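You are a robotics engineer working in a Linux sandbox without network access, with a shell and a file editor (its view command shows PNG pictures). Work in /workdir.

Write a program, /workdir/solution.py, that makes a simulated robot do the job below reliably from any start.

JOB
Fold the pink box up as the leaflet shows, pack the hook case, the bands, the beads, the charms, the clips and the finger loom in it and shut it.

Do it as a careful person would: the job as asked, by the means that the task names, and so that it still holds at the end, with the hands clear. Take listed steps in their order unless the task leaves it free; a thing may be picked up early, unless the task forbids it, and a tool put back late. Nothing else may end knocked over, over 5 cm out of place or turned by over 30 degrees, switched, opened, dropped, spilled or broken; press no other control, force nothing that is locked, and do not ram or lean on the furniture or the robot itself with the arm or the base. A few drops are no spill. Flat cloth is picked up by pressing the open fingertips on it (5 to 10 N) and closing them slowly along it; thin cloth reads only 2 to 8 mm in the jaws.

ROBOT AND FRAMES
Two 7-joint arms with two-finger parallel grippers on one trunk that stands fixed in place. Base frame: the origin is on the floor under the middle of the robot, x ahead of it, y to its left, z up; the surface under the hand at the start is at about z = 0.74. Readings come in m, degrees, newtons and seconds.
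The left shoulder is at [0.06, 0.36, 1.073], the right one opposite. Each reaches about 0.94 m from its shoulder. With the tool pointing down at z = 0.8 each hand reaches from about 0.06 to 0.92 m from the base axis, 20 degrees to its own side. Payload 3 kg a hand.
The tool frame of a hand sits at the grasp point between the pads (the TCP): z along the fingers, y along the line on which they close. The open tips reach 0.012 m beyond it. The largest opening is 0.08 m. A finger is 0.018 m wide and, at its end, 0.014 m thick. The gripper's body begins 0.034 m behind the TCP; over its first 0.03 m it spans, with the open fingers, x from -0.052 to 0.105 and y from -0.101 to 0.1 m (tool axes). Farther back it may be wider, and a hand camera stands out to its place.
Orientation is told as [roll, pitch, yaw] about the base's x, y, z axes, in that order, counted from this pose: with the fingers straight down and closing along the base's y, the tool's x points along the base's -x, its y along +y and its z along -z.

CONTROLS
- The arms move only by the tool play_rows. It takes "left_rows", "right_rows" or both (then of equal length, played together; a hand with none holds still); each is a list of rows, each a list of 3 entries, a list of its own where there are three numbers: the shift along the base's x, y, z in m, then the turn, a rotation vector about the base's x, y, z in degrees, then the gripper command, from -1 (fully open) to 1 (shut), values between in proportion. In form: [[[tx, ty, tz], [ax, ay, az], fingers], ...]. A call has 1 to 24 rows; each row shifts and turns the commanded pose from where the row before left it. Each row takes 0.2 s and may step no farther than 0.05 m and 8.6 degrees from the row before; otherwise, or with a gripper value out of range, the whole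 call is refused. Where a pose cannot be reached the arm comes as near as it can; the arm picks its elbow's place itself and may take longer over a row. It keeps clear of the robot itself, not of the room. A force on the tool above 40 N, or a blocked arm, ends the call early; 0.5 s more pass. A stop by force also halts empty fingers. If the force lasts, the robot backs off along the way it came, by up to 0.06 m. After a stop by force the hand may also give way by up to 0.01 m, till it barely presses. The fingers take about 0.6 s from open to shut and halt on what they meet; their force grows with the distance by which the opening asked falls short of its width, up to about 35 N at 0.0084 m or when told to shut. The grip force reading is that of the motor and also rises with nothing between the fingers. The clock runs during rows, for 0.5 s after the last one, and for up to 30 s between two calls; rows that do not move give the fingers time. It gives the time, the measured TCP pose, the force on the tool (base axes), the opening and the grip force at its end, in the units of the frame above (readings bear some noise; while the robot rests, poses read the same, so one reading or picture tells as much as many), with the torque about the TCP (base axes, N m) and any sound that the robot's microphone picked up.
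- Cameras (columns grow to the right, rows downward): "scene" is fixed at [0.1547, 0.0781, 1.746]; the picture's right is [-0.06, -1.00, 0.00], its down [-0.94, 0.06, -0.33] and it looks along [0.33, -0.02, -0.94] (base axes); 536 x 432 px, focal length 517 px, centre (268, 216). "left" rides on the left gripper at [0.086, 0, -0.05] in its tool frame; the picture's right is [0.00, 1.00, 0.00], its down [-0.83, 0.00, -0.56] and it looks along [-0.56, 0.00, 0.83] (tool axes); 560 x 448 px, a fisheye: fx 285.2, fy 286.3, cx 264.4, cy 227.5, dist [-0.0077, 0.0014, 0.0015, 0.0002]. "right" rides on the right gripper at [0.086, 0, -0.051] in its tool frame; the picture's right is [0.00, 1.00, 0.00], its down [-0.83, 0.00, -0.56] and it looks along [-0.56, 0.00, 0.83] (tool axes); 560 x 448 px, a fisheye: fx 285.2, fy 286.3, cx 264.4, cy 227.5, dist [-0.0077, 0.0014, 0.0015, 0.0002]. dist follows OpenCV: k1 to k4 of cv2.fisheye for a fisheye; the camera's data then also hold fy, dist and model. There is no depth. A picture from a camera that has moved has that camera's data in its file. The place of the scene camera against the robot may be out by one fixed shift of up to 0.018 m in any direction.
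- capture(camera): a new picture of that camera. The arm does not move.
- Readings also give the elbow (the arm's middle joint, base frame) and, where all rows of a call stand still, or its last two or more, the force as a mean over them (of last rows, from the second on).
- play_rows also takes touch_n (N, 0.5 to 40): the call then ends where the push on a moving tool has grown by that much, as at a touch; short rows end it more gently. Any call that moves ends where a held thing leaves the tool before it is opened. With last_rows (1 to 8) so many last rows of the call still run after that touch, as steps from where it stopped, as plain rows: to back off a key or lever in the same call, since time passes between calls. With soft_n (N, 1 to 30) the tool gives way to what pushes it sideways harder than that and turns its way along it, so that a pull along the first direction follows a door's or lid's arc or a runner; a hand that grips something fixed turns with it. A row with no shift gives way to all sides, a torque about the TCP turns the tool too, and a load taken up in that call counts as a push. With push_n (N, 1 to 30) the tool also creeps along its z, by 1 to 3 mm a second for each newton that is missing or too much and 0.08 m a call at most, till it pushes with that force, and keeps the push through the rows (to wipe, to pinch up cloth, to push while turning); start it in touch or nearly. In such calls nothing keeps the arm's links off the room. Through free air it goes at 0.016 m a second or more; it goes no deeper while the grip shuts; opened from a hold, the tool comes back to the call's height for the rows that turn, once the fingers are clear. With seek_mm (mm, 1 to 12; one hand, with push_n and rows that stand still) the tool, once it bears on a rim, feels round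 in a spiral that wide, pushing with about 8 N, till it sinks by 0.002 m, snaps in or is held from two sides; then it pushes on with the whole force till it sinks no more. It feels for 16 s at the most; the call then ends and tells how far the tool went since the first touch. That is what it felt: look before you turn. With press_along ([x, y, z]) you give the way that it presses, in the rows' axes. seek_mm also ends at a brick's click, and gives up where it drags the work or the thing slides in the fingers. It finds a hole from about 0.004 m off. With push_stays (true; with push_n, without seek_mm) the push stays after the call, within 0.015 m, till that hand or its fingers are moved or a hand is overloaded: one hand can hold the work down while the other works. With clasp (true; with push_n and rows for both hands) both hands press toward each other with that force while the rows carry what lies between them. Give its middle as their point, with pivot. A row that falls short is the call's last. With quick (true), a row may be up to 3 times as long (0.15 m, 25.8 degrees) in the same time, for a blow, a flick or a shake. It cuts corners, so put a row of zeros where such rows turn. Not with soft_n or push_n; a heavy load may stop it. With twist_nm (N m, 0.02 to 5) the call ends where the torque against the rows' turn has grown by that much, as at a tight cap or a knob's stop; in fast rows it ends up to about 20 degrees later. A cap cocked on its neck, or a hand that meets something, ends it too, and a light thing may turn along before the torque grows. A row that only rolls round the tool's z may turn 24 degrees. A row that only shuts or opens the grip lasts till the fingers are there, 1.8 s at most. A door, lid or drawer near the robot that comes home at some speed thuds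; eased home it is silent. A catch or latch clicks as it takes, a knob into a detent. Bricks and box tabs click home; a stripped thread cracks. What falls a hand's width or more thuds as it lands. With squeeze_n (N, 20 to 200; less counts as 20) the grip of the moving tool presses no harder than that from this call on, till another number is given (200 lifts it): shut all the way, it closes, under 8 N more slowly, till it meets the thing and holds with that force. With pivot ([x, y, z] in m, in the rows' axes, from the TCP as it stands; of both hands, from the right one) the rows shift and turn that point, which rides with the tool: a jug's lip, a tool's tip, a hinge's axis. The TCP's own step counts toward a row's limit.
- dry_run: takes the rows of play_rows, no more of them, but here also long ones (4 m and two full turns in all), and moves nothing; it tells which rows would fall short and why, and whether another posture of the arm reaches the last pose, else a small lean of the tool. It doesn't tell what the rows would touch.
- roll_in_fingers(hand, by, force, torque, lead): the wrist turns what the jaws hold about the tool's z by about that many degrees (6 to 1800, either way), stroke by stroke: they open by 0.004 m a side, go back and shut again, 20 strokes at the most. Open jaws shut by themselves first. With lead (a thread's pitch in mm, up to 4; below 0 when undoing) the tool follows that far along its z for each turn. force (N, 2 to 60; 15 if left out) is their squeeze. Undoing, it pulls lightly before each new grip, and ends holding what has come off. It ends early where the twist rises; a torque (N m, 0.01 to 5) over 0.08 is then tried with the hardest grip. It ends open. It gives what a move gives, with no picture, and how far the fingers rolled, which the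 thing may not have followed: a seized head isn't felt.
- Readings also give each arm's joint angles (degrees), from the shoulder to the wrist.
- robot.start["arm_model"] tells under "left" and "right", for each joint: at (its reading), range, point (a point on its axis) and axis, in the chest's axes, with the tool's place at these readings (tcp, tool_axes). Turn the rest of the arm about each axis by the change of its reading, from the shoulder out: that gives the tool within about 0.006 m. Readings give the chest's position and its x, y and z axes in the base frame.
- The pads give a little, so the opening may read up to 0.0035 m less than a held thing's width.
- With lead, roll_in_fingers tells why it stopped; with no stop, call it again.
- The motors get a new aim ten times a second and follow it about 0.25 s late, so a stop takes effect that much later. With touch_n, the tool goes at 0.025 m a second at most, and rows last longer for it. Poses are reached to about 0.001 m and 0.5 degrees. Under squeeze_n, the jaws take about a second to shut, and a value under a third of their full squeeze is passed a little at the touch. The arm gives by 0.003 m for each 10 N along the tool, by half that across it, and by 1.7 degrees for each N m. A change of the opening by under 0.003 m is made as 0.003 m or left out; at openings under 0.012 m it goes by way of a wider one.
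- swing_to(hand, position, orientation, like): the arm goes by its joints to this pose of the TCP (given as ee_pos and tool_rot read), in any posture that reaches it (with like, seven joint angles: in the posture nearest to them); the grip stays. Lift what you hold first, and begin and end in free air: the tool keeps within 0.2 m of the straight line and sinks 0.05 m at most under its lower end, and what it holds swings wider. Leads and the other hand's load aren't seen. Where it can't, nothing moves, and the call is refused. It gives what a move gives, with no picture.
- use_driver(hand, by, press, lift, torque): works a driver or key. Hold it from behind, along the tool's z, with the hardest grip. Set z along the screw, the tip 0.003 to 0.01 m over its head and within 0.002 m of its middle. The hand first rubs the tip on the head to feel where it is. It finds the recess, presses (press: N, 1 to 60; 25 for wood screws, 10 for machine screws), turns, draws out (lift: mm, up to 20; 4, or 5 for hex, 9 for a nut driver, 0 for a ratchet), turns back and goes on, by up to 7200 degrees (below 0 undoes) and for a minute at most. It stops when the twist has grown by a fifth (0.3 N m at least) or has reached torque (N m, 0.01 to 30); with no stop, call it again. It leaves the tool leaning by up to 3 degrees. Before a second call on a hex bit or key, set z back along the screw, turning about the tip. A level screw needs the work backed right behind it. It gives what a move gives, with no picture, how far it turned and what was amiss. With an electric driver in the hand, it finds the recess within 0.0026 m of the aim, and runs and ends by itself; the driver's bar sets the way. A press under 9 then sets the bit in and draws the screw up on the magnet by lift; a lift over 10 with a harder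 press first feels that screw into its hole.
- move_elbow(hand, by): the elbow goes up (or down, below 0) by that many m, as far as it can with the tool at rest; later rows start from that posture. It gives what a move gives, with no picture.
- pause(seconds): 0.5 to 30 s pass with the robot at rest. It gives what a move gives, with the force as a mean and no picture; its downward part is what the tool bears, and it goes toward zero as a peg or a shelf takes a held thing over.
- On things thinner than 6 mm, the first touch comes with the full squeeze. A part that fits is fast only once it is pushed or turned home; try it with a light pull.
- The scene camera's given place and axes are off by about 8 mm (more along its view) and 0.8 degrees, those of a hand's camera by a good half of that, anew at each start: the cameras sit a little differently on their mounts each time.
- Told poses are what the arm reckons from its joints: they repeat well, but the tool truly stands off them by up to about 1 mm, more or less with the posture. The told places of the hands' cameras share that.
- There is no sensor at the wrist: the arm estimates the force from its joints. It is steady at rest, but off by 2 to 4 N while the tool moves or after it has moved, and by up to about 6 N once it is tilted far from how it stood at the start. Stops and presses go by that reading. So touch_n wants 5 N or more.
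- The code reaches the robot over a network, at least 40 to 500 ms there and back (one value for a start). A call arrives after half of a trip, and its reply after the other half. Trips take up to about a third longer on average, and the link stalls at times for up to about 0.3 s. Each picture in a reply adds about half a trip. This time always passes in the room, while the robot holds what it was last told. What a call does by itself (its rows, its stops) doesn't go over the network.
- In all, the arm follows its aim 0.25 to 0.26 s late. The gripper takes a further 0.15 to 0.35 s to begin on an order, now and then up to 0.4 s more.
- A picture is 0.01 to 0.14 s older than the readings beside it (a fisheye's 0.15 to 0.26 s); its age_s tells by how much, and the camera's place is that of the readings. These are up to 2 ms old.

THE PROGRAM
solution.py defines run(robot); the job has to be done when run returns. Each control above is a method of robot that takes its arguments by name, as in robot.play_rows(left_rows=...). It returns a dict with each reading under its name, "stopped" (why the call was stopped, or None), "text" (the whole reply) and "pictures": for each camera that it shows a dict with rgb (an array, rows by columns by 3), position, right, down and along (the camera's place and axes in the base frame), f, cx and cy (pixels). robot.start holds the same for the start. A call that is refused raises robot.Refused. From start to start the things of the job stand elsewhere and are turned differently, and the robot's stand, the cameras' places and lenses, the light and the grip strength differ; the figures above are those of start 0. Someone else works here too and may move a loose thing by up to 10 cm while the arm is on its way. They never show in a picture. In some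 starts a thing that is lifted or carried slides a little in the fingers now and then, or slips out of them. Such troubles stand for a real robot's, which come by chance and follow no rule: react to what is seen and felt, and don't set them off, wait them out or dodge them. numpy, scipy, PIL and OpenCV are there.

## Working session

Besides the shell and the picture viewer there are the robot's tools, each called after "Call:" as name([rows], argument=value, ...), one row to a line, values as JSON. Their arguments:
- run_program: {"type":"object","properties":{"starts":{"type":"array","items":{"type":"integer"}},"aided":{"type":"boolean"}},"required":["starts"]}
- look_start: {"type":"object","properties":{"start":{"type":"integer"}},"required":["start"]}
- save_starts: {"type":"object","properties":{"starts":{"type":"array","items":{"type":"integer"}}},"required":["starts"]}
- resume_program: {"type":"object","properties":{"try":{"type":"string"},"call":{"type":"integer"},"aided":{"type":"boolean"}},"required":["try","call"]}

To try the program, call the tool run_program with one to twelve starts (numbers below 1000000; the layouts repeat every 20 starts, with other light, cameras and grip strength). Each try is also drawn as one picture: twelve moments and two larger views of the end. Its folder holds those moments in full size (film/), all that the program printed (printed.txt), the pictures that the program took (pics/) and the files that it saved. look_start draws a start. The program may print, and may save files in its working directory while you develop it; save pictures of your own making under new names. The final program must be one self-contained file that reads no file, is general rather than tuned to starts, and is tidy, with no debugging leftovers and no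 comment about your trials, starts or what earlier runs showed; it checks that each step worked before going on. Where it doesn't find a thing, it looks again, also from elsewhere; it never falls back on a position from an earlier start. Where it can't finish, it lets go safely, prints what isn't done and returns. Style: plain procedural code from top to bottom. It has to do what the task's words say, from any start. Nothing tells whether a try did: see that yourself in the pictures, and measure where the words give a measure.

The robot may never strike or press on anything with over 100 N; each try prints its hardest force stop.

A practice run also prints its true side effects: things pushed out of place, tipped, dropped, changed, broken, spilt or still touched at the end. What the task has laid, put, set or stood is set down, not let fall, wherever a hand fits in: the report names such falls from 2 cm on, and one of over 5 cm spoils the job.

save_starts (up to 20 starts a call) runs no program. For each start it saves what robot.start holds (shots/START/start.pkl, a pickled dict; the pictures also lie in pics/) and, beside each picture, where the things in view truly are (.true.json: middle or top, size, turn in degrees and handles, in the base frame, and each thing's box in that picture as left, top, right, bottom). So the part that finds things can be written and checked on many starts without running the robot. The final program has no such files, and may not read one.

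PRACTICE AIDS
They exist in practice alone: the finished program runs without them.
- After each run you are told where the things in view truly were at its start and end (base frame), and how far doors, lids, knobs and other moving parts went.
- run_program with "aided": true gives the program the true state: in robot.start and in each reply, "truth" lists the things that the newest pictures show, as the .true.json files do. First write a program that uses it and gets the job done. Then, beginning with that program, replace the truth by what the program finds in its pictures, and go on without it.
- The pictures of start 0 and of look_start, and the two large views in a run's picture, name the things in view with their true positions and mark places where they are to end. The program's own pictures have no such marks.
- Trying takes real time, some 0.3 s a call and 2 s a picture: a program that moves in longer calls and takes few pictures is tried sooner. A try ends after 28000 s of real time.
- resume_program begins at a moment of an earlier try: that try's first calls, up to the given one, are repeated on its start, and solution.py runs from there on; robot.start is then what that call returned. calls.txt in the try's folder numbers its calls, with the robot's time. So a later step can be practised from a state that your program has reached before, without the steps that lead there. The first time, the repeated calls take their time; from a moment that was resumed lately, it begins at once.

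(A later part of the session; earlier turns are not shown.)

View /workdir/view/a.png

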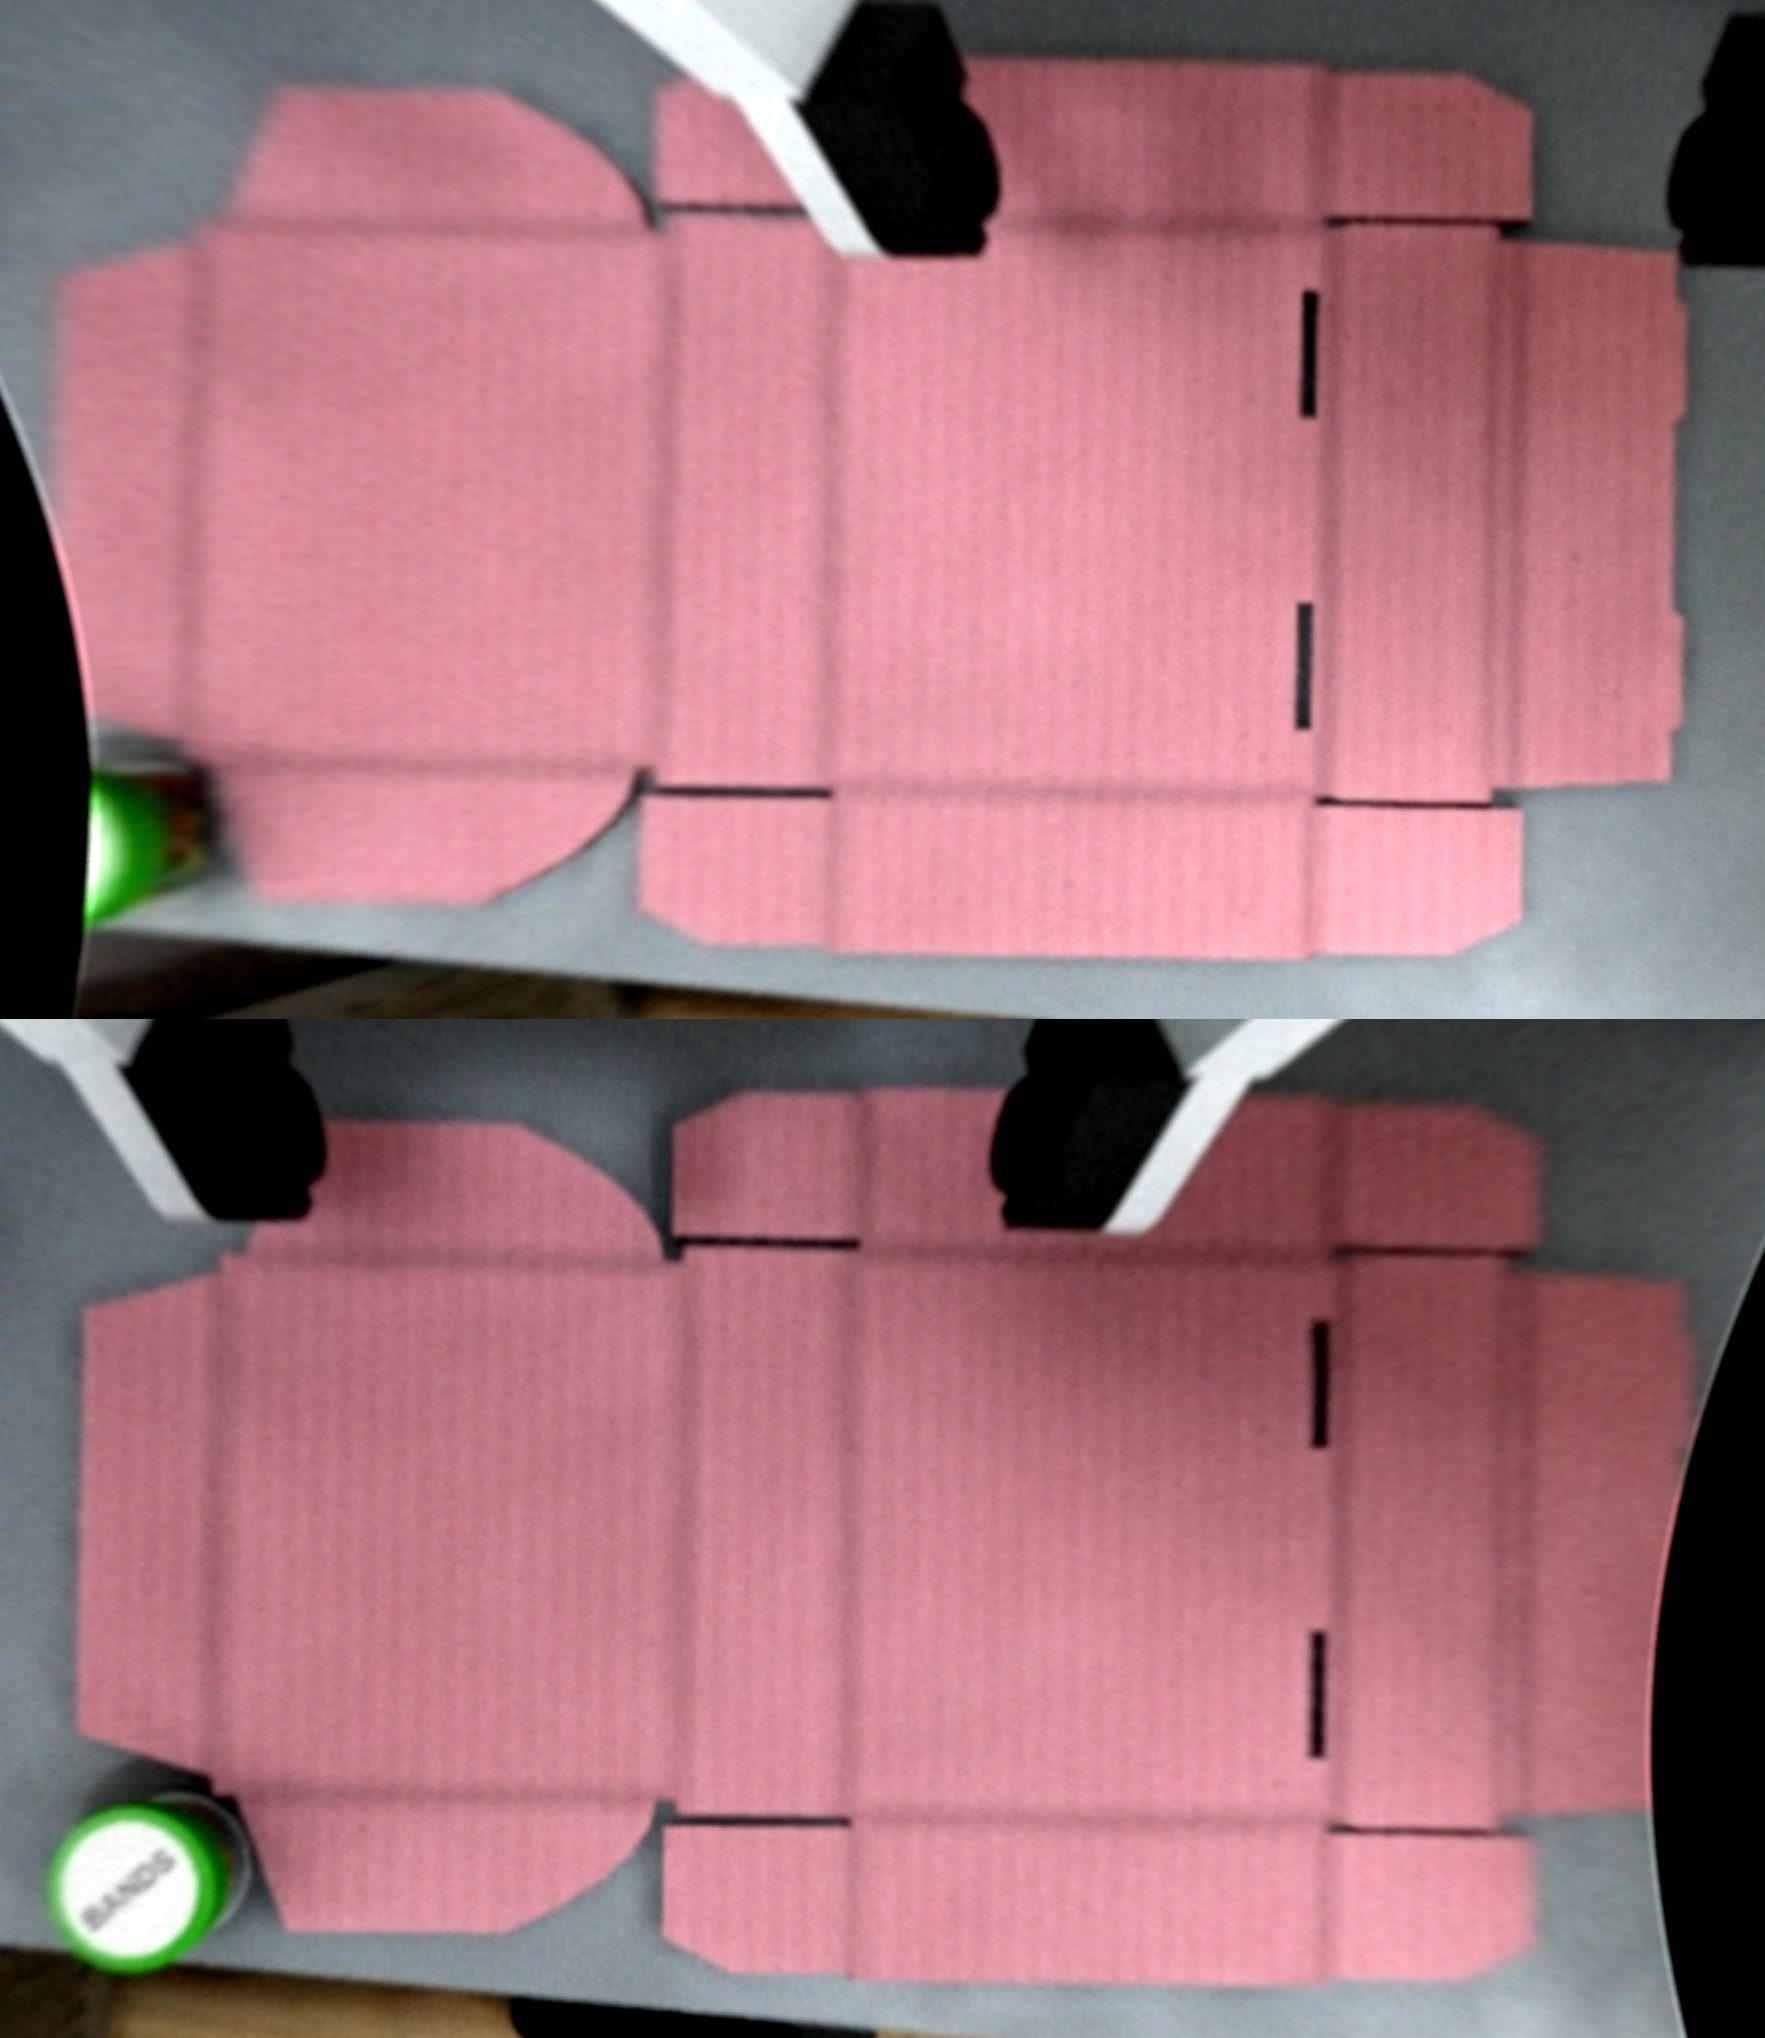

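```bash
cd /workdir; cat > dev/lib0.py <<'E'
import numpy as np, json, os, pickle
from scipy.spatial.transform import Rotation as Rot
np.set_printoptions(precision=1,suppress=True,linewidth=200)
R0=np.diag([-1.,1.,-1.])
def rot(rpy): return Rot.from_euler('xyz',rpy,degrees=True).as_matrix()@R0
def Rx(a): return Rot.from_euler('x',a,degrees=True).as_matrix()
def Ry(a): return Rot.from_euler('y',a,degrees=True).as_matrix()
def Rz(a): return Rot.from_euler('z',a,degrees=True).as_matrix()
S={}
def init(robot):
    S['robot']=robot; st=robot.start; S['last']=st; S['T']={}
    for h in ('left','right'):
        S[h]=[np.array(st[h+'_ee_pos']),rot(st[h+'_tool_rot']),gcmd(st[h+'_finger_gap']*1000)]
    note(st)
def gcmd(gap): return float(np.clip(1-gap/40,-1,1))
def note(r):
    S['new']=[]
    for t in r.get('truth',[]): S['T'][t['name']]=t; S['new'].append(t['name'])
def setbox(x,y,yaw):
    S['o']=np.array([x,y,0.74]); S['B']=Rz(yaw)
def W(p): return S['o']+S['B']@np.array(p,float)/1000
def L(p): return S['B'].T@(np.array(p)-S['o'])*1000
def angles():
    b=S['T']['pink box']
    return ' '.join(f"{n[9:].replace(' ','_')}={S['T'][n]['now']:.0f}" for n in S['new'] if 'now' in S['T'][n])+f" | box {L(b['centre'])} yaw {b['yaw']} tilt {b['tilt']}"
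def show(r,hs,tag=''):
    s=tag
    for h in hs:
        R=S['B'].T@rot(r[h+'_tool_rot'])
        s+=f" {h[0]} tip{L(np.array(r[h+'_ee_pos'])+0.012*rot(r[h+'_tool_rot'])[:,2])} F{S['B'].T@np.array(r[h+'_wrist_force'])} gap {r[h+'_finger_gap']*1000:.1f}/{r[h+'_gripper_force']}"
    extra=[l for l in r['text'].split('\n') if not l.startswith(('left_','right_','chest','time','left joints','right joints'))]
    print(f"[{S['robot']._n}]",s,r['stopped'] or '',extra or '', '\n     ',angles() if r.get('truth') else '')
def sync(h):
    r=S['last']; S[h][0]=np.array(r[h+'_ee_pos']); S[h][1]=rot(r[h+'_tool_rot'])
def play(paths,step=0.04,turn=8,quiet=False,tag='',**kw):
    """paths: hand -> list of (tip in box mm, R in box frame, gap mm)"""
    hs=list(paths); n=len(paths[hs[0]]); rows={h:[] for h in hs}
    for i in range(n):
        seg={}; k=1
        for h in hs:
            tip,Rb,gap=paths[h][i]; R=S['B']@Rb; p=W(tip)-0.012*R[:,2]
            d=p-S[h][0]; rv=Rot.from_matrix(R@S[h][1].T).as_rotvec(degrees=True)
            k=max(k,int(np.ceil(np.linalg.norm(d)/step)),int(np.ceil(np.linalg.norm(rv)/turn)))
            seg[h]=(d,rv,gcmd(gap)); S[h]=[p,R,gcmd(gap)]
        for h in hs:
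            d,rv,g=seg[h]; rows[h]+=[[[float(v) for v in d/k],[float(v) for v in rv/k],g]]*k
    for i in range(0,len(rows[hs[0]]),24):
        r=S['robot'].play_rows(**{h+'_rows':rows[h][i:i+24] for h in hs},**kw)
        S['last']=r; note(r)
        if r['stopped']:
            for h in hs: sync(h)
            break
    if not quiet: show(r,hs,tag)
    return r
def go(h,tip,R,gap,**kw): return play({h:[(tip,R,gap)]},**kw)
def cap(c):
    r=S['robot'].capture(camera=c); note(r)
    if r.get('truth'): print('   cap',c,angles())
    return r
def pause(s,hs=('left','right')):
    r=S['robot'].pause(seconds=s); S['last']=r; note(r); show(r,hs,'pause'); return r
E
cat > dev/mk.sh <<'E'
#!/bin/bash
cat /workdir/dev/lib0.py - > /workdir/solution.py
E
chmod +x dev/mk.sh
dev/mk.sh <<'E'
def run(robot):
    init(robot); setbox(0.547,-0.035,-3.4)
    RL=Rx(-20)@Rz(-90)@R0
    RR=Rz(90)@R0
    play({'left':[([0,230,150],RL,0)],'right':[([100,-60,150],R0,80)]})
    go('left',[0,200,12],RL,0)
    go('left',[0,200,-10],RL,0,touch_n=8)
    pause(1)
    r=robot.play_rows(left_rows=[[[0,0,0],[0,0,0],1]]*4,push_n=15,push_stays=True); show(r,['left'])
    # right: pad of the outer finger against the far side's edge
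    go('right',[100,-20,100],RR,40)
    go('right',[160,-20,15],RR,40)
    go('right',[160,-20,-10],RR,40,touch_n=6)
    pause(1)
    z0=L(S['last']['right_ee_pos'])[2]-12
    print('z0',z0)
    cap('right'); cap('left'); cap('scene')
    go('right',[160,-20,z0+15],RR,40)
    go('right',[115,-20,z0+15],RR,40)
    go('right',[115,-20,z0+1.0],RR,40)
    for x in [111,109,108,107,106]:
        go('right',[x,-20,z0+1.0],RR,40)
    for a in [5,10,20,30]:
        go('right',[81.4+44.6*np.cos(np.radians(a))-20,-20,z0+1+46*np.sin(np.radians(a))-0.1*a],RR,40,step=0.002)
    cap('right')
E
```

```text
(no output)
```

Call:
run_program(starts=[0], aided=true)

```text
start 0: the program ran to its end; ended at 33 s after 25 calls; force stops 0; side effects: kit box lid is still touched; picture: runs/004_start0/film.png
truly, at the start (base frame, m): pink box middle [0.547, -0.035, 0.741], turned -3.0 degrees; hook case middle [0.468, -0.328, 0.748], turned 177.0 degrees; pink box inside top [0.547, -0.034, 0.743], turned -3.0 degrees; bands middle [0.43, 0.358, 0.75], turned -51.0 degrees; beads middle [0.73, 0.337, 0.75], turned 147.0 degrees; charms middle [0.5, 0.336, 0.75], turned 171.0 degrees; clips middle [0.497, -0.255, 0.748], turned -115.0 degrees; finger loom middle [0.58, -0.271, 0.751], turned -18.0 degrees; pink box wall top middle [0.54, -0.157, 0.741], turned to -0.0 degrees (shut 90.0, open 0.0); pink box inner wall middle [0.538, -0.184, 0.741], turned to 0.0 degrees (shut 90.0, open 0.0); pink box front wall middle [0.541, -0.13, 0.741], turned to -0.0 degrees (shut 90.0, open 0.0); pink box lid flap middle [0.563, 0.235, 0.741], turned to 0.0 degrees (shut 90.0, open 0.0); pink box left front ear middle [0.436, -0.126, 0.741], turned to -0.0 degrees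 (shut 90.0, open 0.0); pink box right front ear middle [0.646, -0.139, 0.741], turned to -0.0 degrees (shut 90.0, open 0.0); pink box lid middle [0.558, 0.15, 0.741], turned to 0.0 degrees (shut 90.0, open 0.0); pink box left side middle [0.442, -0.029, 0.741], turned to -0.0 degrees (shut 90.0, open 0.0)
truly, at the end (base frame, m): pink box middle [0.549, -0.036, 0.742], turned -3.0 degrees; hook case middle [0.468, -0.328, 0.748], turned 177.0 degrees; pink box inside top [0.549, -0.035, 0.743], turned -3.0 degrees; bands middle [0.43, 0.358, 0.75], turned -51.0 degrees; beads middle [0.73, 0.337, 0.75], turned 147.0 degrees; charms middle [0.5, 0.336, 0.75], turned 171.0 degrees; clips middle [0.497, -0.255, 0.748], turned -115.0 degrees; finger loom middle [0.58, -0.271, 0.751], turned -18.0 degrees; pink box lid middle [0.56, 0.149, 0.741], turned to 0.0 degrees (shut 90.0, open 0.0); pink box right side middle [0.654, -0.043, 0.742], turned to -0.0 degrees (shut 90.0, open 0.0); pink box lid flap middle [0.565, 0.234, 0.741], turned to 0.1 degrees (shut 90.0, open 0.0); pink box right front ear middle [0.648, -0.14, 0.742], turned to 0.1 degrees (shut 90.0, open 0.0); pink box right lid wing middle [0.655, 0.146, 0.741], turned to 0.1 degrees (shut 90.0, open 0.0); pink box left lid wing middle [0.465, 0.157, 0.741], turned to 0.1 degrees (shut 90.0, open 0.0); pink box back wall middle [0.554, 0.059, 0.741], turned to -0.0 degrees (shut 90.0, open 0.0); pink box right back ear middle [0.659, 0.052, 0.742], turned to 0.1 degrees (shut 90.0, open 0.0)
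truly, parts that move: pink box wall top turns from 90 (shut) to 0 (open) degrees: -0 at the start, -0 to -0 on the way, -0 at the end; pink box inner wall turns from 90 (shut) to 0 (open) degrees: 0 at the start, 0 to 0 on the way, 0 at the end; pink box front wall turns from 90 (shut) to 0 (open) degrees: -0 at the start, -0 to -0 on the way, 0 at the end; pink box lid flap turns from 90 (shut) to 0 (open) degrees: 0 at the start, 0 to 0.1 on the way, 0.1 at the end; pink box left front ear turns from 90 (shut) to 0 (open) degrees: -0 at the start, -0 to -0 on the way, -0 at the end; pink box right front ear turns from 90 (shut) to 0 (open) degrees: -0 at the start, -0 to 0.1 on the way, 0.1 at the end; pink box lid turns from 90 (shut) to 0 (open) degrees: 0 at the start, 0 to 0 on the way, 0 at the end; pink box left side turns from 90 (shut) to 0 (open) degrees: -0 at the start, -0 to -0 on the way, -0 at the end

[16]  r tip[114.4 -20.    3.8] F[0.1 0.1 0.7] gap 40.0/0.1   
      right_side=-0 lid=0 lid_flap=0 right_front_ear=0 right_lid_wing=0 left_lid_wing=0 back_wall=-0 right_back_ear=0 front_wall=0 | box [ 2.1 -0.9  2. ] yaw -3.0 tilt 0
[17]  r tip[110.  -20.2   3.5] F[ 1.6  0.2 -0.1] gap 40.0/0.1   
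      right_side=-0 lid=0 lid_flap=0 right_front_ear=0 right_lid_wing=0 left_lid_wing=0 back_wall=-0 right_back_ear=0 front_wall=0 | box [ 2.1 -0.9  2. ] yaw -3.0 tilt 0
[18]  r tip[109.  -20.2   3.9] F[1.9 0.5 0.4] gap 40.0/0.1   
      right_side=-0 lid=0 lid_flap=0 right_front_ear=0 right_lid_wing=0 left_lid_wing=0 back_wall=-0 right_back_ear=0 front_wall=0 | box [ 2.1 -0.9  2. ] yaw -3.0 tilt 0
[19]  r tip[107.8 -20.3   3.3] F[1.7 0.  0.4] gap 40.0/0.1   
      right_side=-0 lid=0 lid_flap=0 right_front_ear=0 right_lid_wing=0 left_lid_wing=0 back_wall=-0 right_back_ear=0 front_wall=0 | box [ 2.1 -0.9  2. ] yaw -3.0 tilt 0
[20]  r tip[106.5 -20.1   3.7] F[1.6 0.3 1. ] gap 40.0/0.0   
      right_side=-0 lid=0 lid_flap=0 right_front_ear=0 right_lid_wing=0 left_lid_wing=0 back_wall=-0 right_back_ear=0 front_wall=0 | box [ 2.1 -0.9  2. ] yaw -3.0 tilt 0
[21]  r tip[106.4 -20.1   3.5] F[1.8 0.2 1.1] gap 40.0/0.2   
      right_side=-0 lid=0 lid_flap=0 right_front_ear=0 right_lid_wing=0 left_lid_wing=0 back_wall=-0 right_back_ear=0 front_wall=0 | box [ 2.1 -0.9  2. ] yaw -3.0 tilt 0
[22]  r tip[105.8 -20.2   7.3] F[ 1.6  0.8 -1.7] gap 40.0/0.1   
      lid=0 right_side=-0 lid_flap=0 right_front_ear=0 right_lid_wing=0 left_lid_wing=0 back_wall=-0 right_back_ear=0 front_wall=0 | box [ 2.1 -0.9  2. ] yaw -3.0 tilt 0
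[23]  r tip[105.  -20.4  10.2] F[ 0.8 -1.  -2.3] gap 40.0/0.1   
      lid=0 right_side=-0 lid_flap=0 right_front_ear=0 right_lid_wing=0 left_lid_wing=0 back_wall=-0 right_back_ear=0 front_wall=0 | box [ 2.1 -0.9  2. ] yaw -3.0 tilt 0
[24]  r tip[102.9 -20.   17.5] F[-0.2  0.6 -2.4] gap 40.0/0.0   
      lid=0 right_side=-0 lid_flap=0 right_front_ear=0 right_lid_wing=0 left_lid_wing=0 back_wall=-0 right_back_ear=0 front_wall=0 | box [ 2.1 -0.9  2. ] yaw -3.0 tilt 0
[25]  r tip[ 99.4 -20.6  23.9] F[ 0.4 -0.3 -1.7] gap 40.0/0.1   
      lid=0 right_side=-0 lid_flap=0 right_front_ear=0 right_lid_wing=0 left_lid_wing=0 back_wall=-0 right_back_ear=0 front_wall=0 | box [ 2.1 -0.9  2. ] yaw -3.0 tilt 0
   cap right lid=0 right_side=-0 lid_flap=0 right_front_ear=0 right_lid_wing=0 left_lid_wing=0 back_wall=-0 right_back_ear=0 | box [ 2.1 -0.9  2. ] yaw -3.0 tilt 0
```

```bash
cd /workdir; d=$(ls -d runs/* | tail -1); echo $d; cat $d/printed.txt; ls $d/pics | grep png
```

```text
runs/004_start0
[2]  l tip[  0.6 231.  150.8] F[0.6 1.3 0.6] gap 0.0/26.7 r tip[100.2 -60.3 150.5] F[-0.5 -1.2 -1.1] gap 79.9/0.1   
      lid_flap=0 right_front_ear=-0 lid=0 right_side=-0 right_lid_wing=0 left_lid_wing=0 front_wall=-0 wall_top=-0 | box [0. 0. 1.] yaw -3.0 tilt 0
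[3]  l tip[  0.4 200.4  12.6] F[2.  0.9 1.6] gap 0.0/27.0   
      lid=0 lid_flap=0 right_lid_wing=0 left_lid_wing=0 back_wall=-0 right_back_ear=0 left_back_ear=0 right_front_ear=-0 | box [0. 0. 1.] yaw -3.0 tilt 0
[4]  l tip[  1.2 200.5   6.1] F[0.3 1.4 0.2] gap 0.0/27.3 stopped in row 1 (left hand): the force on the tool changed by as much as was asked; the commanded pose now lies on the row's line, as far along as the tool got ["stopped in row 1 (left hand): the force on the tool changed by as much as was asked; the commanded pose now lies on the row's line, as far along as the tool got"] 
      lid=0 lid_flap=0 left_lid_wing=0 right_lid_wing=0 back_wall=-0 left_back_ear=0 right_back_ear=0 right_front_ear=0 | box [ 1.1 -0.9  2. ] yaw -3.0 tilt 0
[5] pause l tip[  1.2 200.5   6.1] F[ 0.7  1.1 -0.7] gap 0.0/27.2 r tip[100.  -60.7 150.2] F[-0.8  0.1 -1.1] gap 79.9/0.1   
      lid=0 lid_flap=0 left_lid_wing=0 right_lid_wing=0 back_wall=-0 left_back_ear=0 right_back_ear=0 right_front_ear=0 | box [ 1.1 -0.9  1. ] yaw -3.0 tilt 0
[6]  l tip[  1.4 200.2   5.8] F[-2.7  5.  13.2] gap 0.0/27.3   
      lid=0 lid_flap=0 left_lid_wing=0 right_lid_wing=0 back_wall=-0 left_back_ear=0 right_back_ear=0 right_front_ear=0 | box [ 1.1 -0.9  1. ] yaw -3.0 tilt 0
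[7]  r tip[ 99.8 -20.9 100.4] F[ 1.3  0.6 -0.6] gap 40.0/0.1   
      lid=0 lid_flap=0 left_lid_wing=0 right_lid_wing=0 back_wall=-0 right_side=-0 right_front_ear=0 left_back_ear=0 | box [ 1.1 -0.9  1. ] yaw -3.0 tilt 0
[8]  r tip[159.1 -20.6  14.5] F[ 0.3 -1.   0.5] gap 40.0/0.1   
      lid=0 right_side=-0 lid_flap=0 left_lid_wing=0 right_lid_wing=0 right_front_ear=0 back_wall=-0 right_back_ear=0 | box [ 2.1 -0.9  1. ] yaw -3.0 tilt 0
[9]  r tip[160.2 -20.9   2.3] F[ 1.3 -1.1  0.2] gap 40.0/0.1 stopped in row 1 (right hand): the force on the tool changed by as much as was asked; the commanded pose now lies on the row's line, as far along as the tool got ["stopped in row 1 (right hand): the force on the tool changed by as much as was asked; the commanded pose now lies on the row's line, as far along as the tool got"] 
      lid=0 right_side=-0 lid_flap=0 right_front_ear=0 right_lid_wing=0 left_lid_wing=0 back_wall=-0 right_back_ear=0 | box [ 2.1 -0.9  2. ] yaw -3.0 tilt 0
[10] pause l tip[  1.7 199.8   5.7] F[-2.2  4.5 13.3] gap 0.0/27.2 r tip[160.  -20.9   2.6] F[ 0.3 -0.4 -1.4] gap 40.0/0.1   
      lid=0 right_side=-0 lid_flap=0 right_front_ear=0 right_lid_wing=0 left_lid_wing=0 back_wall=-0 right_back_ear=0 | box [ 2.1 -0.9  2. ] yaw -3.0 tilt 0
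z0 2.6000000000000583
   cap right lid=0 right_side=-0 lid_flap=0 right_front_ear=0 right_lid_wing=0 left_lid_wing=0 back_wall=-0 right_back_ear=0 | box [ 2.1 -0.9  2. ] yaw -3.0 tilt 0
   cap left lid=0 right_side=-0 lid_flap=0 right_front_ear=0 right_lid_wing=0 left_lid_wing=0 back_wall=-0 right_back_ear=0 left_back_ear=0 | box [ 2.1 -0.9  2. ] yaw -3.0 tilt 0
   cap scene lid=0 right_side=-0 lid_flap=0 right_front_ear=0 right_lid_wing=0 left_lid_wing=0 back_wall=-0 right_back_ear=0 left_back_ear=0 | box [ 2.1 -0.9  2. ] yaw -3.0 tilt 0
[14]  r tip[159.7 -19.6  17.1] F[ 1.1 -2.  -0.9] gap 40.0/0.1   
      lid=0 right_side=-0 lid_flap=0 right_lid_wing=0 left_lid_wing=0 right_front_ear=0 back_wall=-0 right_back_ear=0 left_back_ear=0 | box [ 2.1 -0.9  2. ] yaw -3.0 tilt 0
[15]  r tip[114.6 -20.2  18.1] F[ 2.3  0.2 -1.7] gap 40.0/0.1   
      lid=0 right_side=-0 lid_flap=0 right_front_ear=0 right_lid_wing=0 left_lid_wing=0 back_wall=-0 right_back_ear=0 front_wall=0 | box [ 2.1 -0.9  2. ] yaw -3.0 tilt 0
[16]  r tip[114.4 -20.    3.8] F[0.1 0.1 0.7] gap 40.0/0.1   
      right_side=-0 lid=0 lid_flap=0 right_front_ear=0 right_lid_wing=0 left_lid_wing=0 back_wall=-0 right_back_ear=0 front_wall=0 | box [ 2.1 -0.9  2. ] yaw -3.0 tilt 0
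[17]  r tip[110.  -20.2   3.5] F[ 1.6  0.2 -0.1] gap 40.0/0.1   
      right_side=-0 lid=0 lid_flap=0 right_front_ear=0 right_lid_wing=0 left_lid_wing=0 back_wall=-0 right_back_ear=0 front_wall=0 | box [ 2.1 -0.9  2. ] yaw -3.0 tilt 0
[18]  r tip[109.  -20.2   3.9] F[1.9 0.5 0.4] gap 40.0/0.1   
      right_side=-0 lid=0 lid_flap=0 right_front_ear=0 right_lid_wing=0 left_lid_wing=0 back_wall=-0 right_back_ear=0 front_wall=0 | box [ 2.1 -0.9  2. ] yaw -3.0 tilt 0
[19]  r tip[107.8 -20.3   3.3] F[1.7 0.  0.4] gap 40.0/0.1   
      right_side=-0 lid=0 lid_flap=0 right_front_ear=0 right_lid_wing=0 left_lid_wing=0 back_wall=-0 right_back_ear=0 front_wall=0 | box [ 2.1 -0.9  2. ] yaw -3.0 tilt 0
[20]  r tip[106.5 -20.1   3.7] F[1.6 0.3 1. ] gap 40.0/0.0   
      right_side=-0 lid=0 lid_flap=0 right_front_ear=0 right_lid_wing=0 left_lid_wing=0 back_wall=-0 right_back_ear=0 front_wall=0 | box [ 2.1 -0.9  2. ] yaw -3.0 tilt 0
[21]  r tip[106.4 -20.1   3.5] F[1.8 0.2 1.1] gap 40.0/0.2   
      right_side=-0 lid=0 lid_flap=0 right_front_ear=0 right_lid_wing=0 left_lid_wing=0 back_wall=-0 right_back_ear=0 front_wall=0 | box [ 2.1 -0.9  2. ] yaw -3.0 tilt 0
[22]  r tip[105.8 -20.2   7.3] F[ 1.6  0.8 -1.7] gap 40.0/0.1   
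      lid=0 right_side=-0 lid_flap=0 right_front_ear=0 right_lid_wing=0 left_lid_wing=0 back_wall=-0 right_back_ear=0 front_wall=0 | box [ 2.1 -0.9  2. ] yaw -3.0 tilt 0
[23]  r tip[105.  -20.4  10.2] F[ 0.8 -1.  -2.3] gap 40.0/0.1   
      lid=0 right_side=-0 lid_flap=0 right_front_ear=0 right_lid_wing=0 left_lid_wing=0 back_wall=-0 right_back_ear=0 front_wall=0 | box [ 2.1 -0.9  2. ] yaw -3.0 tilt 0
[24]  r tip[102.9 -20.   17.5] F[-0.2  0.6 -2.4] gap 40.0/0.0   
      lid=0 right_side=-0 lid_flap=0 right_front_ear=0 right_lid_wing=0 left_lid_wing=0 back_wall=-0 right_back_ear=0 front_wall=0 | box [ 2.1 -0.9  2. ] yaw -3.0 tilt 0
[25]  r tip[ 99.4 -20.6  23.9] F[ 0.4 -0.3 -1.7] gap 40.0/0.1   
      lid=0 right_side=-0 lid_flap=0 right_front_ear=0 right_lid_wing=0 left_lid_wing=0 back_wall=-0 right_back_ear=0 front_wall=0 | box [ 2.1 -0.9  2. ] yaw -3.0 tilt 0
   cap right lid=0 right_side=-0 lid_flap=0 right_front_ear=0 right_lid_wing=0 left_lid_wing=0 back_wall=-0 right_back_ear=0 | box [ 2.1 -0.9  2. ] yaw -3.0 tilt 0
000_left.png
000_right.png
000_scene.png
012_right.png
014_left.png
015_scene.png
030_right.png
```

```bash
cd /workdir; python3 - <<'E'
s=open('dev/lib0.py').read()
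s=s.replace("S={}\n","S={}\n_f=open('log.txt','w')\ndef log(*a): print(*a,file=_f,flush=True)\n")
s=s.replace("print(f\"[{S['robot']._n}]\",s,r['stopped'] or '',extra or '', '\\n     ',angles() if r.get('truth') else '')","log(f\"[{S['robot']._n}]\",s,[e[:110] for e in extra] or '', angles() if r.get('truth') else '')")
s=s.replace("print('   cap',c,angles())","log('   cap',c,angles())")
s=s.replace("""for n in S['new'] if 'now' in S['T'][n])+f" | box {L(b['centre'])} yaw {b['yaw']} tilt {b['tilt']}\"""","""for n in sorted(S['new']) if abs(S['T'][n].get('now',0))>0.6)+f" | box {L(b['centre'])} {b['yaw']} {b['tilt']}\"""")
s=s.replace("n[9:].replace(' ','_')","''.join(w[:2] for w in n[9:].split())")
open('dev/lib0.py','w').write(s)
E
cat > dev/last.sh <<'E'
#!/bin/bash
d=$(ls -d /workdir/runs/* | sort -V | tail -1); echo $d; cat $d/log.txt; ls $d/pics | grep png | tr '\n' ' '
E
chmod +x dev/last.sh
dev/mk.sh <<'E'
def run(robot):
    init(robot); setbox(0.549,-0.036,-3.4)
    RR=Rz(90)@R0
    for z in [6,4,3,2,1,0,-1,-2,-3,-1,1,3]:
        go('right',[160,-20,z],RR,40)
    go('right',[160,-20,15],RR,40)
    go('right',[115,-20,15],RR,40)
    for z in [6,4,3,2,1,0,1,3,8]:
        go('right',[115,-20,z],RR,40)
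E
```

```text
(no output)
```

Call:
resume_program(try="runs/004_start0", call=7, aided=true)

```text
start 0: the program ran to its end; ended at 37 s after 23 calls; force stops 0; side effects: kit box lid is still touched; picture: runs/005_start0/film.png
truly, at the start (base frame, m): pink box middle [0.547, -0.035, 0.741], turned -3.0 degrees; hook case middle [0.468, -0.328, 0.748], turned 177.0 degrees; pink box inside top [0.547, -0.034, 0.743], turned -3.0 degrees; bands middle [0.43, 0.358, 0.75], turned -51.0 degrees; beads middle [0.73, 0.337, 0.75], turned 147.0 degrees; charms middle [0.5, 0.336, 0.75], turned 171.0 degrees; clips middle [0.497, -0.255, 0.748], turned -115.0 degrees; finger loom middle [0.58, -0.271, 0.751], turned -18.0 degrees; pink box wall top middle [0.54, -0.157, 0.741], turned to -0.0 degrees (shut 90.0, open 0.0); pink box inner wall middle [0.538, -0.184, 0.741], turned to 0.0 degrees (shut 90.0, open 0.0); pink box front wall middle [0.541, -0.13, 0.741], turned to -0.0 degrees (shut 90.0, open 0.0); pink box lid flap middle [0.563, 0.235, 0.741], turned to 0.0 degrees (shut 90.0, open 0.0); pink box left front ear middle [0.436, -0.126, 0.741], turned to -0.0 degrees (shut 90.0, open 0.0); pink box right front ear middle [0.646, -0.139, 0.741], turned to -0.0 degrees (shut 90.0, open 0.0); pink box lid middle [0.558, 0.15, 0.741], turned to 0.0 degrees (shut 90.0, open 0.0); pink box left side middle [0.442, -0.029, 0.741], turned to -0.0 degrees (shut 90.0, open 0.0)
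truly, at the end (base frame, m): pink box middle [0.549, -0.036, 0.742], turned -3.0 degrees; hook case middle [0.468, -0.328, 0.748], turned 177.0 degrees; pink box inside top [0.549, -0.035, 0.743], turned -3.0 degrees; bands middle [0.43, 0.358, 0.75], turned -51.0 degrees; beads middle [0.73, 0.337, 0.75], turned 147.0 degrees; charms middle [0.5, 0.336, 0.75], turned 171.0 degrees; clips middle [0.497, -0.255, 0.748], turned -115.0 degrees; finger loom middle [0.58, -0.271, 0.751], turned -18.0 degrees; pink box lid middle [0.56, 0.149, 0.741], turned to 0.0 degrees (shut 90.0, open 0.0); pink box right side middle [0.654, -0.043, 0.741], turned to -0.0 degrees (shut 90.0, open 0.0); pink box lid flap middle [0.565, 0.234, 0.741], turned to 0.1 degrees (shut 90.0, open 0.0); pink box right front ear middle [0.648, -0.14, 0.742], turned to 0.1 degrees (shut 90.0, open 0.0); pink box right lid wing middle [0.655, 0.146, 0.741], turned to 0.1 degrees (shut 90.0, open 0.0); pink box left lid wing middle [0.466, 0.157, 0.741], turned to 0.1 degrees (shut 90.0, open 0.0); pink box back wall middle [0.554, 0.059, 0.741], turned to -0.0 degrees (shut 90.0, open 0.0); pink box right back ear middle [0.659, 0.052, 0.742], turned to 0.1 degrees (shut 90.0, open 0.0)
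truly, parts that move: pink box wall top turns from 90 (shut) to 0 (open) degrees: -0 at the start, -0 to -0 on the way, -0 at the end; pink box inner wall turns from 90 (shut) to 0 (open) degrees: 0 at the start, 0 to 0 on the way, 0 at the end; pink box front wall turns from 90 (shut) to 0 (open) degrees: -0 at the start, -0 to -0 on the way, -0 at the end; pink box lid flap turns from 90 (shut) to 0 (open) degrees: 0 at the start, 0 to 0.1 on the way, 0.1 at the end; pink box left front ear turns from 90 (shut) to 0 (open) degrees: -0 at the start, -0 to -0 on the way, -0 at the end; pink box right front ear turns from 90 (shut) to 0 (open) degrees: -0 at the start, -0 to 0.1 on the way, 0.1 at the end; pink box lid turns from 90 (shut) to 0 (open) degrees: 0 at the start, 0 to 0 on the way, 0 at the end; pink box left side turns from 90 (shut) to 0 (open) degrees: -0 at the start, -0 to -0 on the way, -0 at the end
```

```bash
cd /workdir; dev/last.sh; head -12 runs/004_start0/calls.txt
```

```text
/workdir/runs/005_start0
[2]  r tip[160.7 -19.8   7.1] F[0.3 0.7 0.5] gap 40.0/0.0   | box [0. 0. 1.] -3.0 0
[3]  r tip[161.  -19.7   5.4] F[-4.9  0.   5.8] gap 40.0/0.1   | box [0. 0. 1.] -3.0 0
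[4]  r tip[160.3 -20.4   3.8] F[-0.6  1.1 -0.3] gap 40.0/0.1   | box [0. 0. 2.] -3.0 0
[5]  r tip[160.9 -19.9   2.5] F[-1.1  1.2  1.1] gap 40.0/0.1   | box [0. 0. 1.] -3.0 0
[6]  r tip[160.8 -19.9   2.5] F[-0.1  1.1  1.4] gap 40.0/0.1   | box [0. 0. 2.] -3.0 0
[7]  r tip[160.8 -19.9   2.3] F[-0.5  0.8  3.3] gap 40.0/0.1   | box [0. 0. 2.] -3.0 0
[8]  r tip[160.9 -19.9   2.3] F[-1.4  0.2  5.3] gap 40.0/0.5   | box [0. 0. 2.] -3.0 0
[9]  r tip[160.9 -19.9   2.2] F[-2.6 -0.4  7.3] gap 40.2/0.2   | box [0. 0. 2.] -3.0 0
[10]  r tip[161.  -19.9   2.1] F[-3.5 -0.8  9.2] gap 40.2/1.2   | box [0. 0. 2.] -3.0 0
[11]  r tip[160.9 -19.9   2.2] F[-2.  -0.   5.9] gap 40.2/0.6   | box [0. 0. 2.] -3.0 0
[12]  r tip[160.9 -19.9   2.3] F[0.2 1.4 1.9] gap 40.0/0.0   | box [0. 0. 2.] -3.0 0
[13]  r tip[160.2 -20.1   3.1] F[-0.   1.7  0.5] gap 40.0/0.1   | box [0. 0. 2.] -3.0 0
[14]  r tip[160.4 -20.5  15. ] F[ 2.3  0.2 -1. ] gap 40.0/0.0   | box [0. 0. 2.] -3.0 0
[15]  r tip[115.8 -20.3  15.3] F[ 2.3 -0.4 -1.7] gap 40.0/0.1   | box [0. 0. 2.] -3.0 0
[16]  r tip[115.2 -20.    6.8] F[ 0.6 -1.4 -1.5] gap 40.0/0.1   | box [0. 0. 2.] -3.0 0
[17]  r tip[115.9 -20.    4.4] F[ 0.2 -0.2 -0.6] gap 40.0/0.1   | box [0. 0. 2.] -3.0 0
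[18]  r tip[115.8 -20.    3.6] F[-0.4 -0.3 -0.6] gap 40.0/0.1   | box [0. 0. 2.] -3.0 0
[19]  r tip[115.3 -20.    2.7] F[-0.2 -0.  -0.9] gap 40.0/0.0   | box [0. 0. 2.] -3.0 0
[20]  r tip[115.3 -20.    2.3] F[ 0.1 -0.2  0.9] gap 40.0/0.2   | box [0. 0. 1.] -3.0 0
[21]  r tip[115.3 -20.2   2.2] F[-0.1 -0.5  2.9] gap 40.0/0.2   | box [0. 0. 1.] -3.0 0
[22]  r tip[115.2 -20.2   2.3] F[ 0.6 -0.2  1.6] gap 40.0/0.1   | box [0. 0. 1.] -3.0 0
[23]  r tip[115.4 -19.8   3.4] F[ 0.6  0.1 -1.1] gap 40.0/0.0   | box [0. 0. 1.] -3.0 0
[24]  r tip[116.2 -20.2   8.2] F[ 1.  -0.3 -1.5] gap 40.0/0.0   | box [0. 0. 2.] -3.0 0
1 3.0 s play_rows
2 4.6 s play_rows
3 6.1 s play_rows
4 7.9 s pause
5 9.4 s play_rows
6 12.6 s play_rows
7 14.0 s play_rows
8 15.8 s play_rows
9 17.5 s pause
10 17.8 s capture
11 18.2 s capture
12 18.6 s capturels: cannot access '/workdir/runs/005_start0/pics': No such file or directory
```

```bash
cd /workdir; dev/mk.sh <<'E'
def arc(h,a0,a1,r,zlow,R,da=3,sx=1,y=-20,hw=9,**kw):
    pts=[]
    for a in np.arange(a0+da,a1+0.1,da):
        t=np.radians(a)
        pts.append(([sx*(81.4+r*np.cos(t)+hw),y,zlow+r*np.sin(t)],R,0))
    return play({h:pts},**kw)
def run(robot):
    init(robot); setbox(0.549,-0.036,-3.4)
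    RR=R0
    go('right',[145,-20,30],RR,0)
    for z in [4,1,0,-1,-2,-0.5]:
        go('right',[145,-20,z],RR,0)
    for x in [140,138,137,136,135,134]:
        go('right',[x,-20,-0.3],RR,0)
    for a in [0,6,12,18,24]:
        arc('right',a,a+6,44,-0.3,RR,da=2)
    cap('right')
E
```

```text
(no output)
```

Call:
resume_program(try="runs/004_start0", call=7, aided=true)

```text
start 0: the program ran to its end; ended at 37 s after 19 calls; force stops 0; side effects: kit box lid is still touched; picture: runs/006_start0/film.png
truly, at the start (base frame, m): pink box middle [0.547, -0.035, 0.741], turned -3.0 degrees; hook case middle [0.468, -0.328, 0.748], turned 177.0 degrees; pink box inside top [0.547, -0.034, 0.743], turned -3.0 degrees; bands middle [0.43, 0.358, 0.75], turned -51.0 degrees; beads middle [0.73, 0.337, 0.75], turned 147.0 degrees; charms middle [0.5, 0.336, 0.75], turned 171.0 degrees; clips middle [0.497, -0.255, 0.748], turned -115.0 degrees; finger loom middle [0.58, -0.271, 0.751], turned -18.0 degrees; pink box wall top middle [0.54, -0.157, 0.741], turned to -0.0 degrees (shut 90.0, open 0.0); pink box inner wall middle [0.538, -0.184, 0.741], turned to 0.0 degrees (shut 90.0, open 0.0); pink box front wall middle [0.541, -0.13, 0.741], turned to -0.0 degrees (shut 90.0, open 0.0); pink box lid flap middle [0.563, 0.235, 0.741], turned to 0.0 degrees (shut 90.0, open 0.0); pink box left front ear middle [0.436, -0.126, 0.741], turned to -0.0 degrees (shut 90.0, open 0.0); pink box right front ear middle [0.646, -0.139, 0.741], turned to -0.0 degrees (shut 90.0, open 0.0); pink box lid middle [0.558, 0.15, 0.741], turned to 0.0 degrees (shut 90.0, open 0.0); pink box left side middle [0.442, -0.029, 0.741], turned to -0.0 degrees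 (shut 90.0, open 0.0)
truly, at the end (base frame, m): pink box middle [0.548, -0.037, 0.741], turned -4.0 degrees; hook case middle [0.468, -0.328, 0.748], turned 177.0 degrees; pink box inside top [0.548, -0.035, 0.743], turned -4.0 degrees; bands middle [0.43, 0.358, 0.75], turned -51.0 degrees; charms middle [0.5, 0.336, 0.75], turned 171.0 degrees; clips middle [0.497, -0.255, 0.748], turned -115.0 degrees; finger loom middle [0.58, -0.271, 0.751], turned -18.0 degrees; pink box lid middle [0.56, 0.148, 0.741], turned to 0.0 degrees (shut 90.0, open 0.0); pink box right side middle [0.653, -0.044, 0.742], turned to 0.5 degrees (shut 90.0, open 0.0); pink box lid flap middle [0.565, 0.233, 0.741], turned to 0.1 degrees (shut 90.0, open 0.0); pink box right front ear middle [0.646, -0.141, 0.742], turned to 0.0 degrees (shut 90.0, open 0.0); pink box right lid wing middle [0.655, 0.145, 0.741], turned to 0.1 degrees (shut 90.0, open 0.0); pink box left lid wing middle [0.465, 0.157, 0.741], turned to 0.1 degrees (shut 90.0, open 0.0); pink box back wall middle [0.554, 0.058, 0.741], turned to -0.0 degrees (shut 90.0, open 0.0); pink box right back ear middle [0.659, 0.051, 0.742], turned to 0.0 degrees (shut 90.0, open 0.0); pink box left back ear middle [0.449, 0.065, 0.742], turned to 0.0 degrees (shut 90.0, open 0.0)
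truly, parts that move: pink box wall top turns from 90 (shut) to 0 (open) degrees: -0 at the start, -0 to -0 on the way, -0 at the end; pink box inner wall turns from 90 (shut) to 0 (open) degrees: 0 at the start, 0 to 0 on the way, 0 at the end; pink box front wall turns from 90 (shut) to 0 (open) degrees: -0 at the start, -0 to -0 on the way, -0 at the end; pink box lid flap turns from 90 (shut) to 0 (open) degrees: 0 at the start, 0 to 0.1 on the way, 0.1 at the end; pink box left front ear turns from 90 (shut) to 0 (open) degrees: -0 at the start, -0 to -0 on the way, -0 at the end; pink box right front ear turns from 90 (shut) to 0 (open) degrees: -0 at the start, -0 to -0 on the way, 0 at the end; pink box lid turns from 90 (shut) to 0 (open) degrees: 0 at the start, 0 to 0 on the way, 0 at the end; pink box left side turns from 90 (shut) to 0 (open) degrees: -0 at the start, -0 to -0 on the way, -0 at the end
```

```bash
cd /workdir; dev/last.sh
```

```text
/workdir/runs/006_start0
[2]  r tip[145.5 -19.1  31. ] F[ 2.2 -1.8 -1.8] gap 0.0/27.3   | box [0. 0. 2.] -3.0 0
[3]  r tip[145.7 -19.3   4.9] F[ 0.1  0.  -1.3] gap 0.0/27.5   | box [0. 0. 1.] -3.0 0
[4]  r tip[145.5 -19.7   1.5] F[ 0.6 -0.7 -1. ] gap 0.0/27.3   | box [0. 0. 1.] -3.0 0
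[5]  r tip[145.9 -19.7   0.5] F[ 0.3  0.1 -1.6] gap 0.0/27.1   | box [0. 0. 1.] -3.0 0
[6]  r tip[145.6 -19.3  -0.2] F[ 0.7  1.  -1.5] gap 0.0/27.0   | box [0. 0. 1.] -3.0 0
[7]  r tip[145.8 -19.2  -0.7] F[-1.4  0.6  2.4] gap 0.0/27.4   | box [0. 0. 1.] -3.0 0
[8]  r tip[145.6 -19.3  -0.7] F[ 1.6  1.5 -0.7] gap 0.0/27.2   | box [0. 0. 1.] -3.0 0
[9]  r tip[140.8 -19.2   0.4] F[ 1.7  0.9 -1.6] gap 0.0/27.1   | box [0. 0. 1.] -3.0 0
[10]  r tip[138.8 -19.3   0.9] F[ 2.8  0.6 -2.1] gap 0.0/27.3   | box [0. 0. 2.] -3.0 0
[11]  r tip[137.3 -19.5  -0.4] F[ 2.   0.4 -0.6] gap 0.0/27.2   | box [0. 0. 1.] -3.0 0
[12]  r tip[136.6 -19.8   1. ] F[ 2.5  0.7 -1.3] gap 0.0/27.6   | box [0. 0. 1.] -3.0 0
[13]  r tip[136.5 -19.7   1. ] F[ 2.8  0.8 -1.2] gap 0.0/26.9   | box [0. 0. 1.] -3.0 0
[14]  r tip[136.1 -20.    0.7] F[ 4.3  0.1 -1. ] gap 0.0/26.8   | box [-1.  -0.1  1. ] -4.0 0
[15]  r tip[134.9 -19.3   4.6] F[ 1.3  1.4 -1.8] gap 0.0/27.0   | box [-0.9 -1.1  1. ] -4.0 0
[16]  r tip[134.1 -19.2   9. ] F[-0.1 -0.4 -1. ] gap 0.0/27.2   | box [-0.9 -1.1  1. ] -4.0 0
[17]  r tip[133.1 -19.5  13.7] F[ 0.5 -2.1 -0.8] gap 0.0/27.3   | box [-0.9 -1.1  1. ] -4.0 0
[18]  r tip[131.4 -19.6  17.9] F[ 0.  -2.1 -0.1] gap 0.0/27.2   | box [-0.9 -1.1  1. ] -4.0 0
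[19]  r tip[129.6 -19.8  22.8] F[ 1.2 -0.2 -0.5] gap 0.0/27.1   | box [-0.9 -1.1  1. ] -4.0 0
   cap right  | box [-0.9 -1.1  1. ] -4.0 0
034_right.png 
```

```bash
cd /workdir; dev/mk.sh <<'E'
def arc(h,a0,a1,r,zlow,R,da=3,sx=1,y=-20,hw=9,gap=0,**kw):
    pts=[]
    for a in np.arange(a0+da,a1+0.1,da):
        t=np.radians(a)
        pts.append(([sx*(81.4+r*np.cos(t)+hw),y,zlow+r*np.sin(t)],R,gap))
    return play({h:pts},**kw)
def run(robot):
    init(robot); setbox(0.547,-0.035,-3.4)
    RL=Rx(-30)@Rz(-90)@R0
    RR=Rx(15)@Ry(4)@Rz(90)@R0
    play({'left':[([-20,90,150],RL,80)],'right':[([100,-90,150],RR,80)]})
    go('left',[-10,55,12],RL,80)
    go('left',[-10,55,6],RL,80)
    r=robot.play_rows(left_rows=[[[0,0,0],[0,0,0],-1]]*4,push_n=25,push_stays=True); show(r,['left'])
    go('right',[95,-90,20],RR,80)
    for z in [7,5,4,3]:
        go('right',[95,-90,z],RR,80)
    for x in [90,88,86,84,83]:
        go('right',[x,-90,3.5],RR,80)
    for a in [0,6,12,18,24]:
        arc('right',a,a+6,42,4,RR,da=2,y=-90,hw=-40,gap=80)
    cap('right')
E
```

```text
(no output)
```

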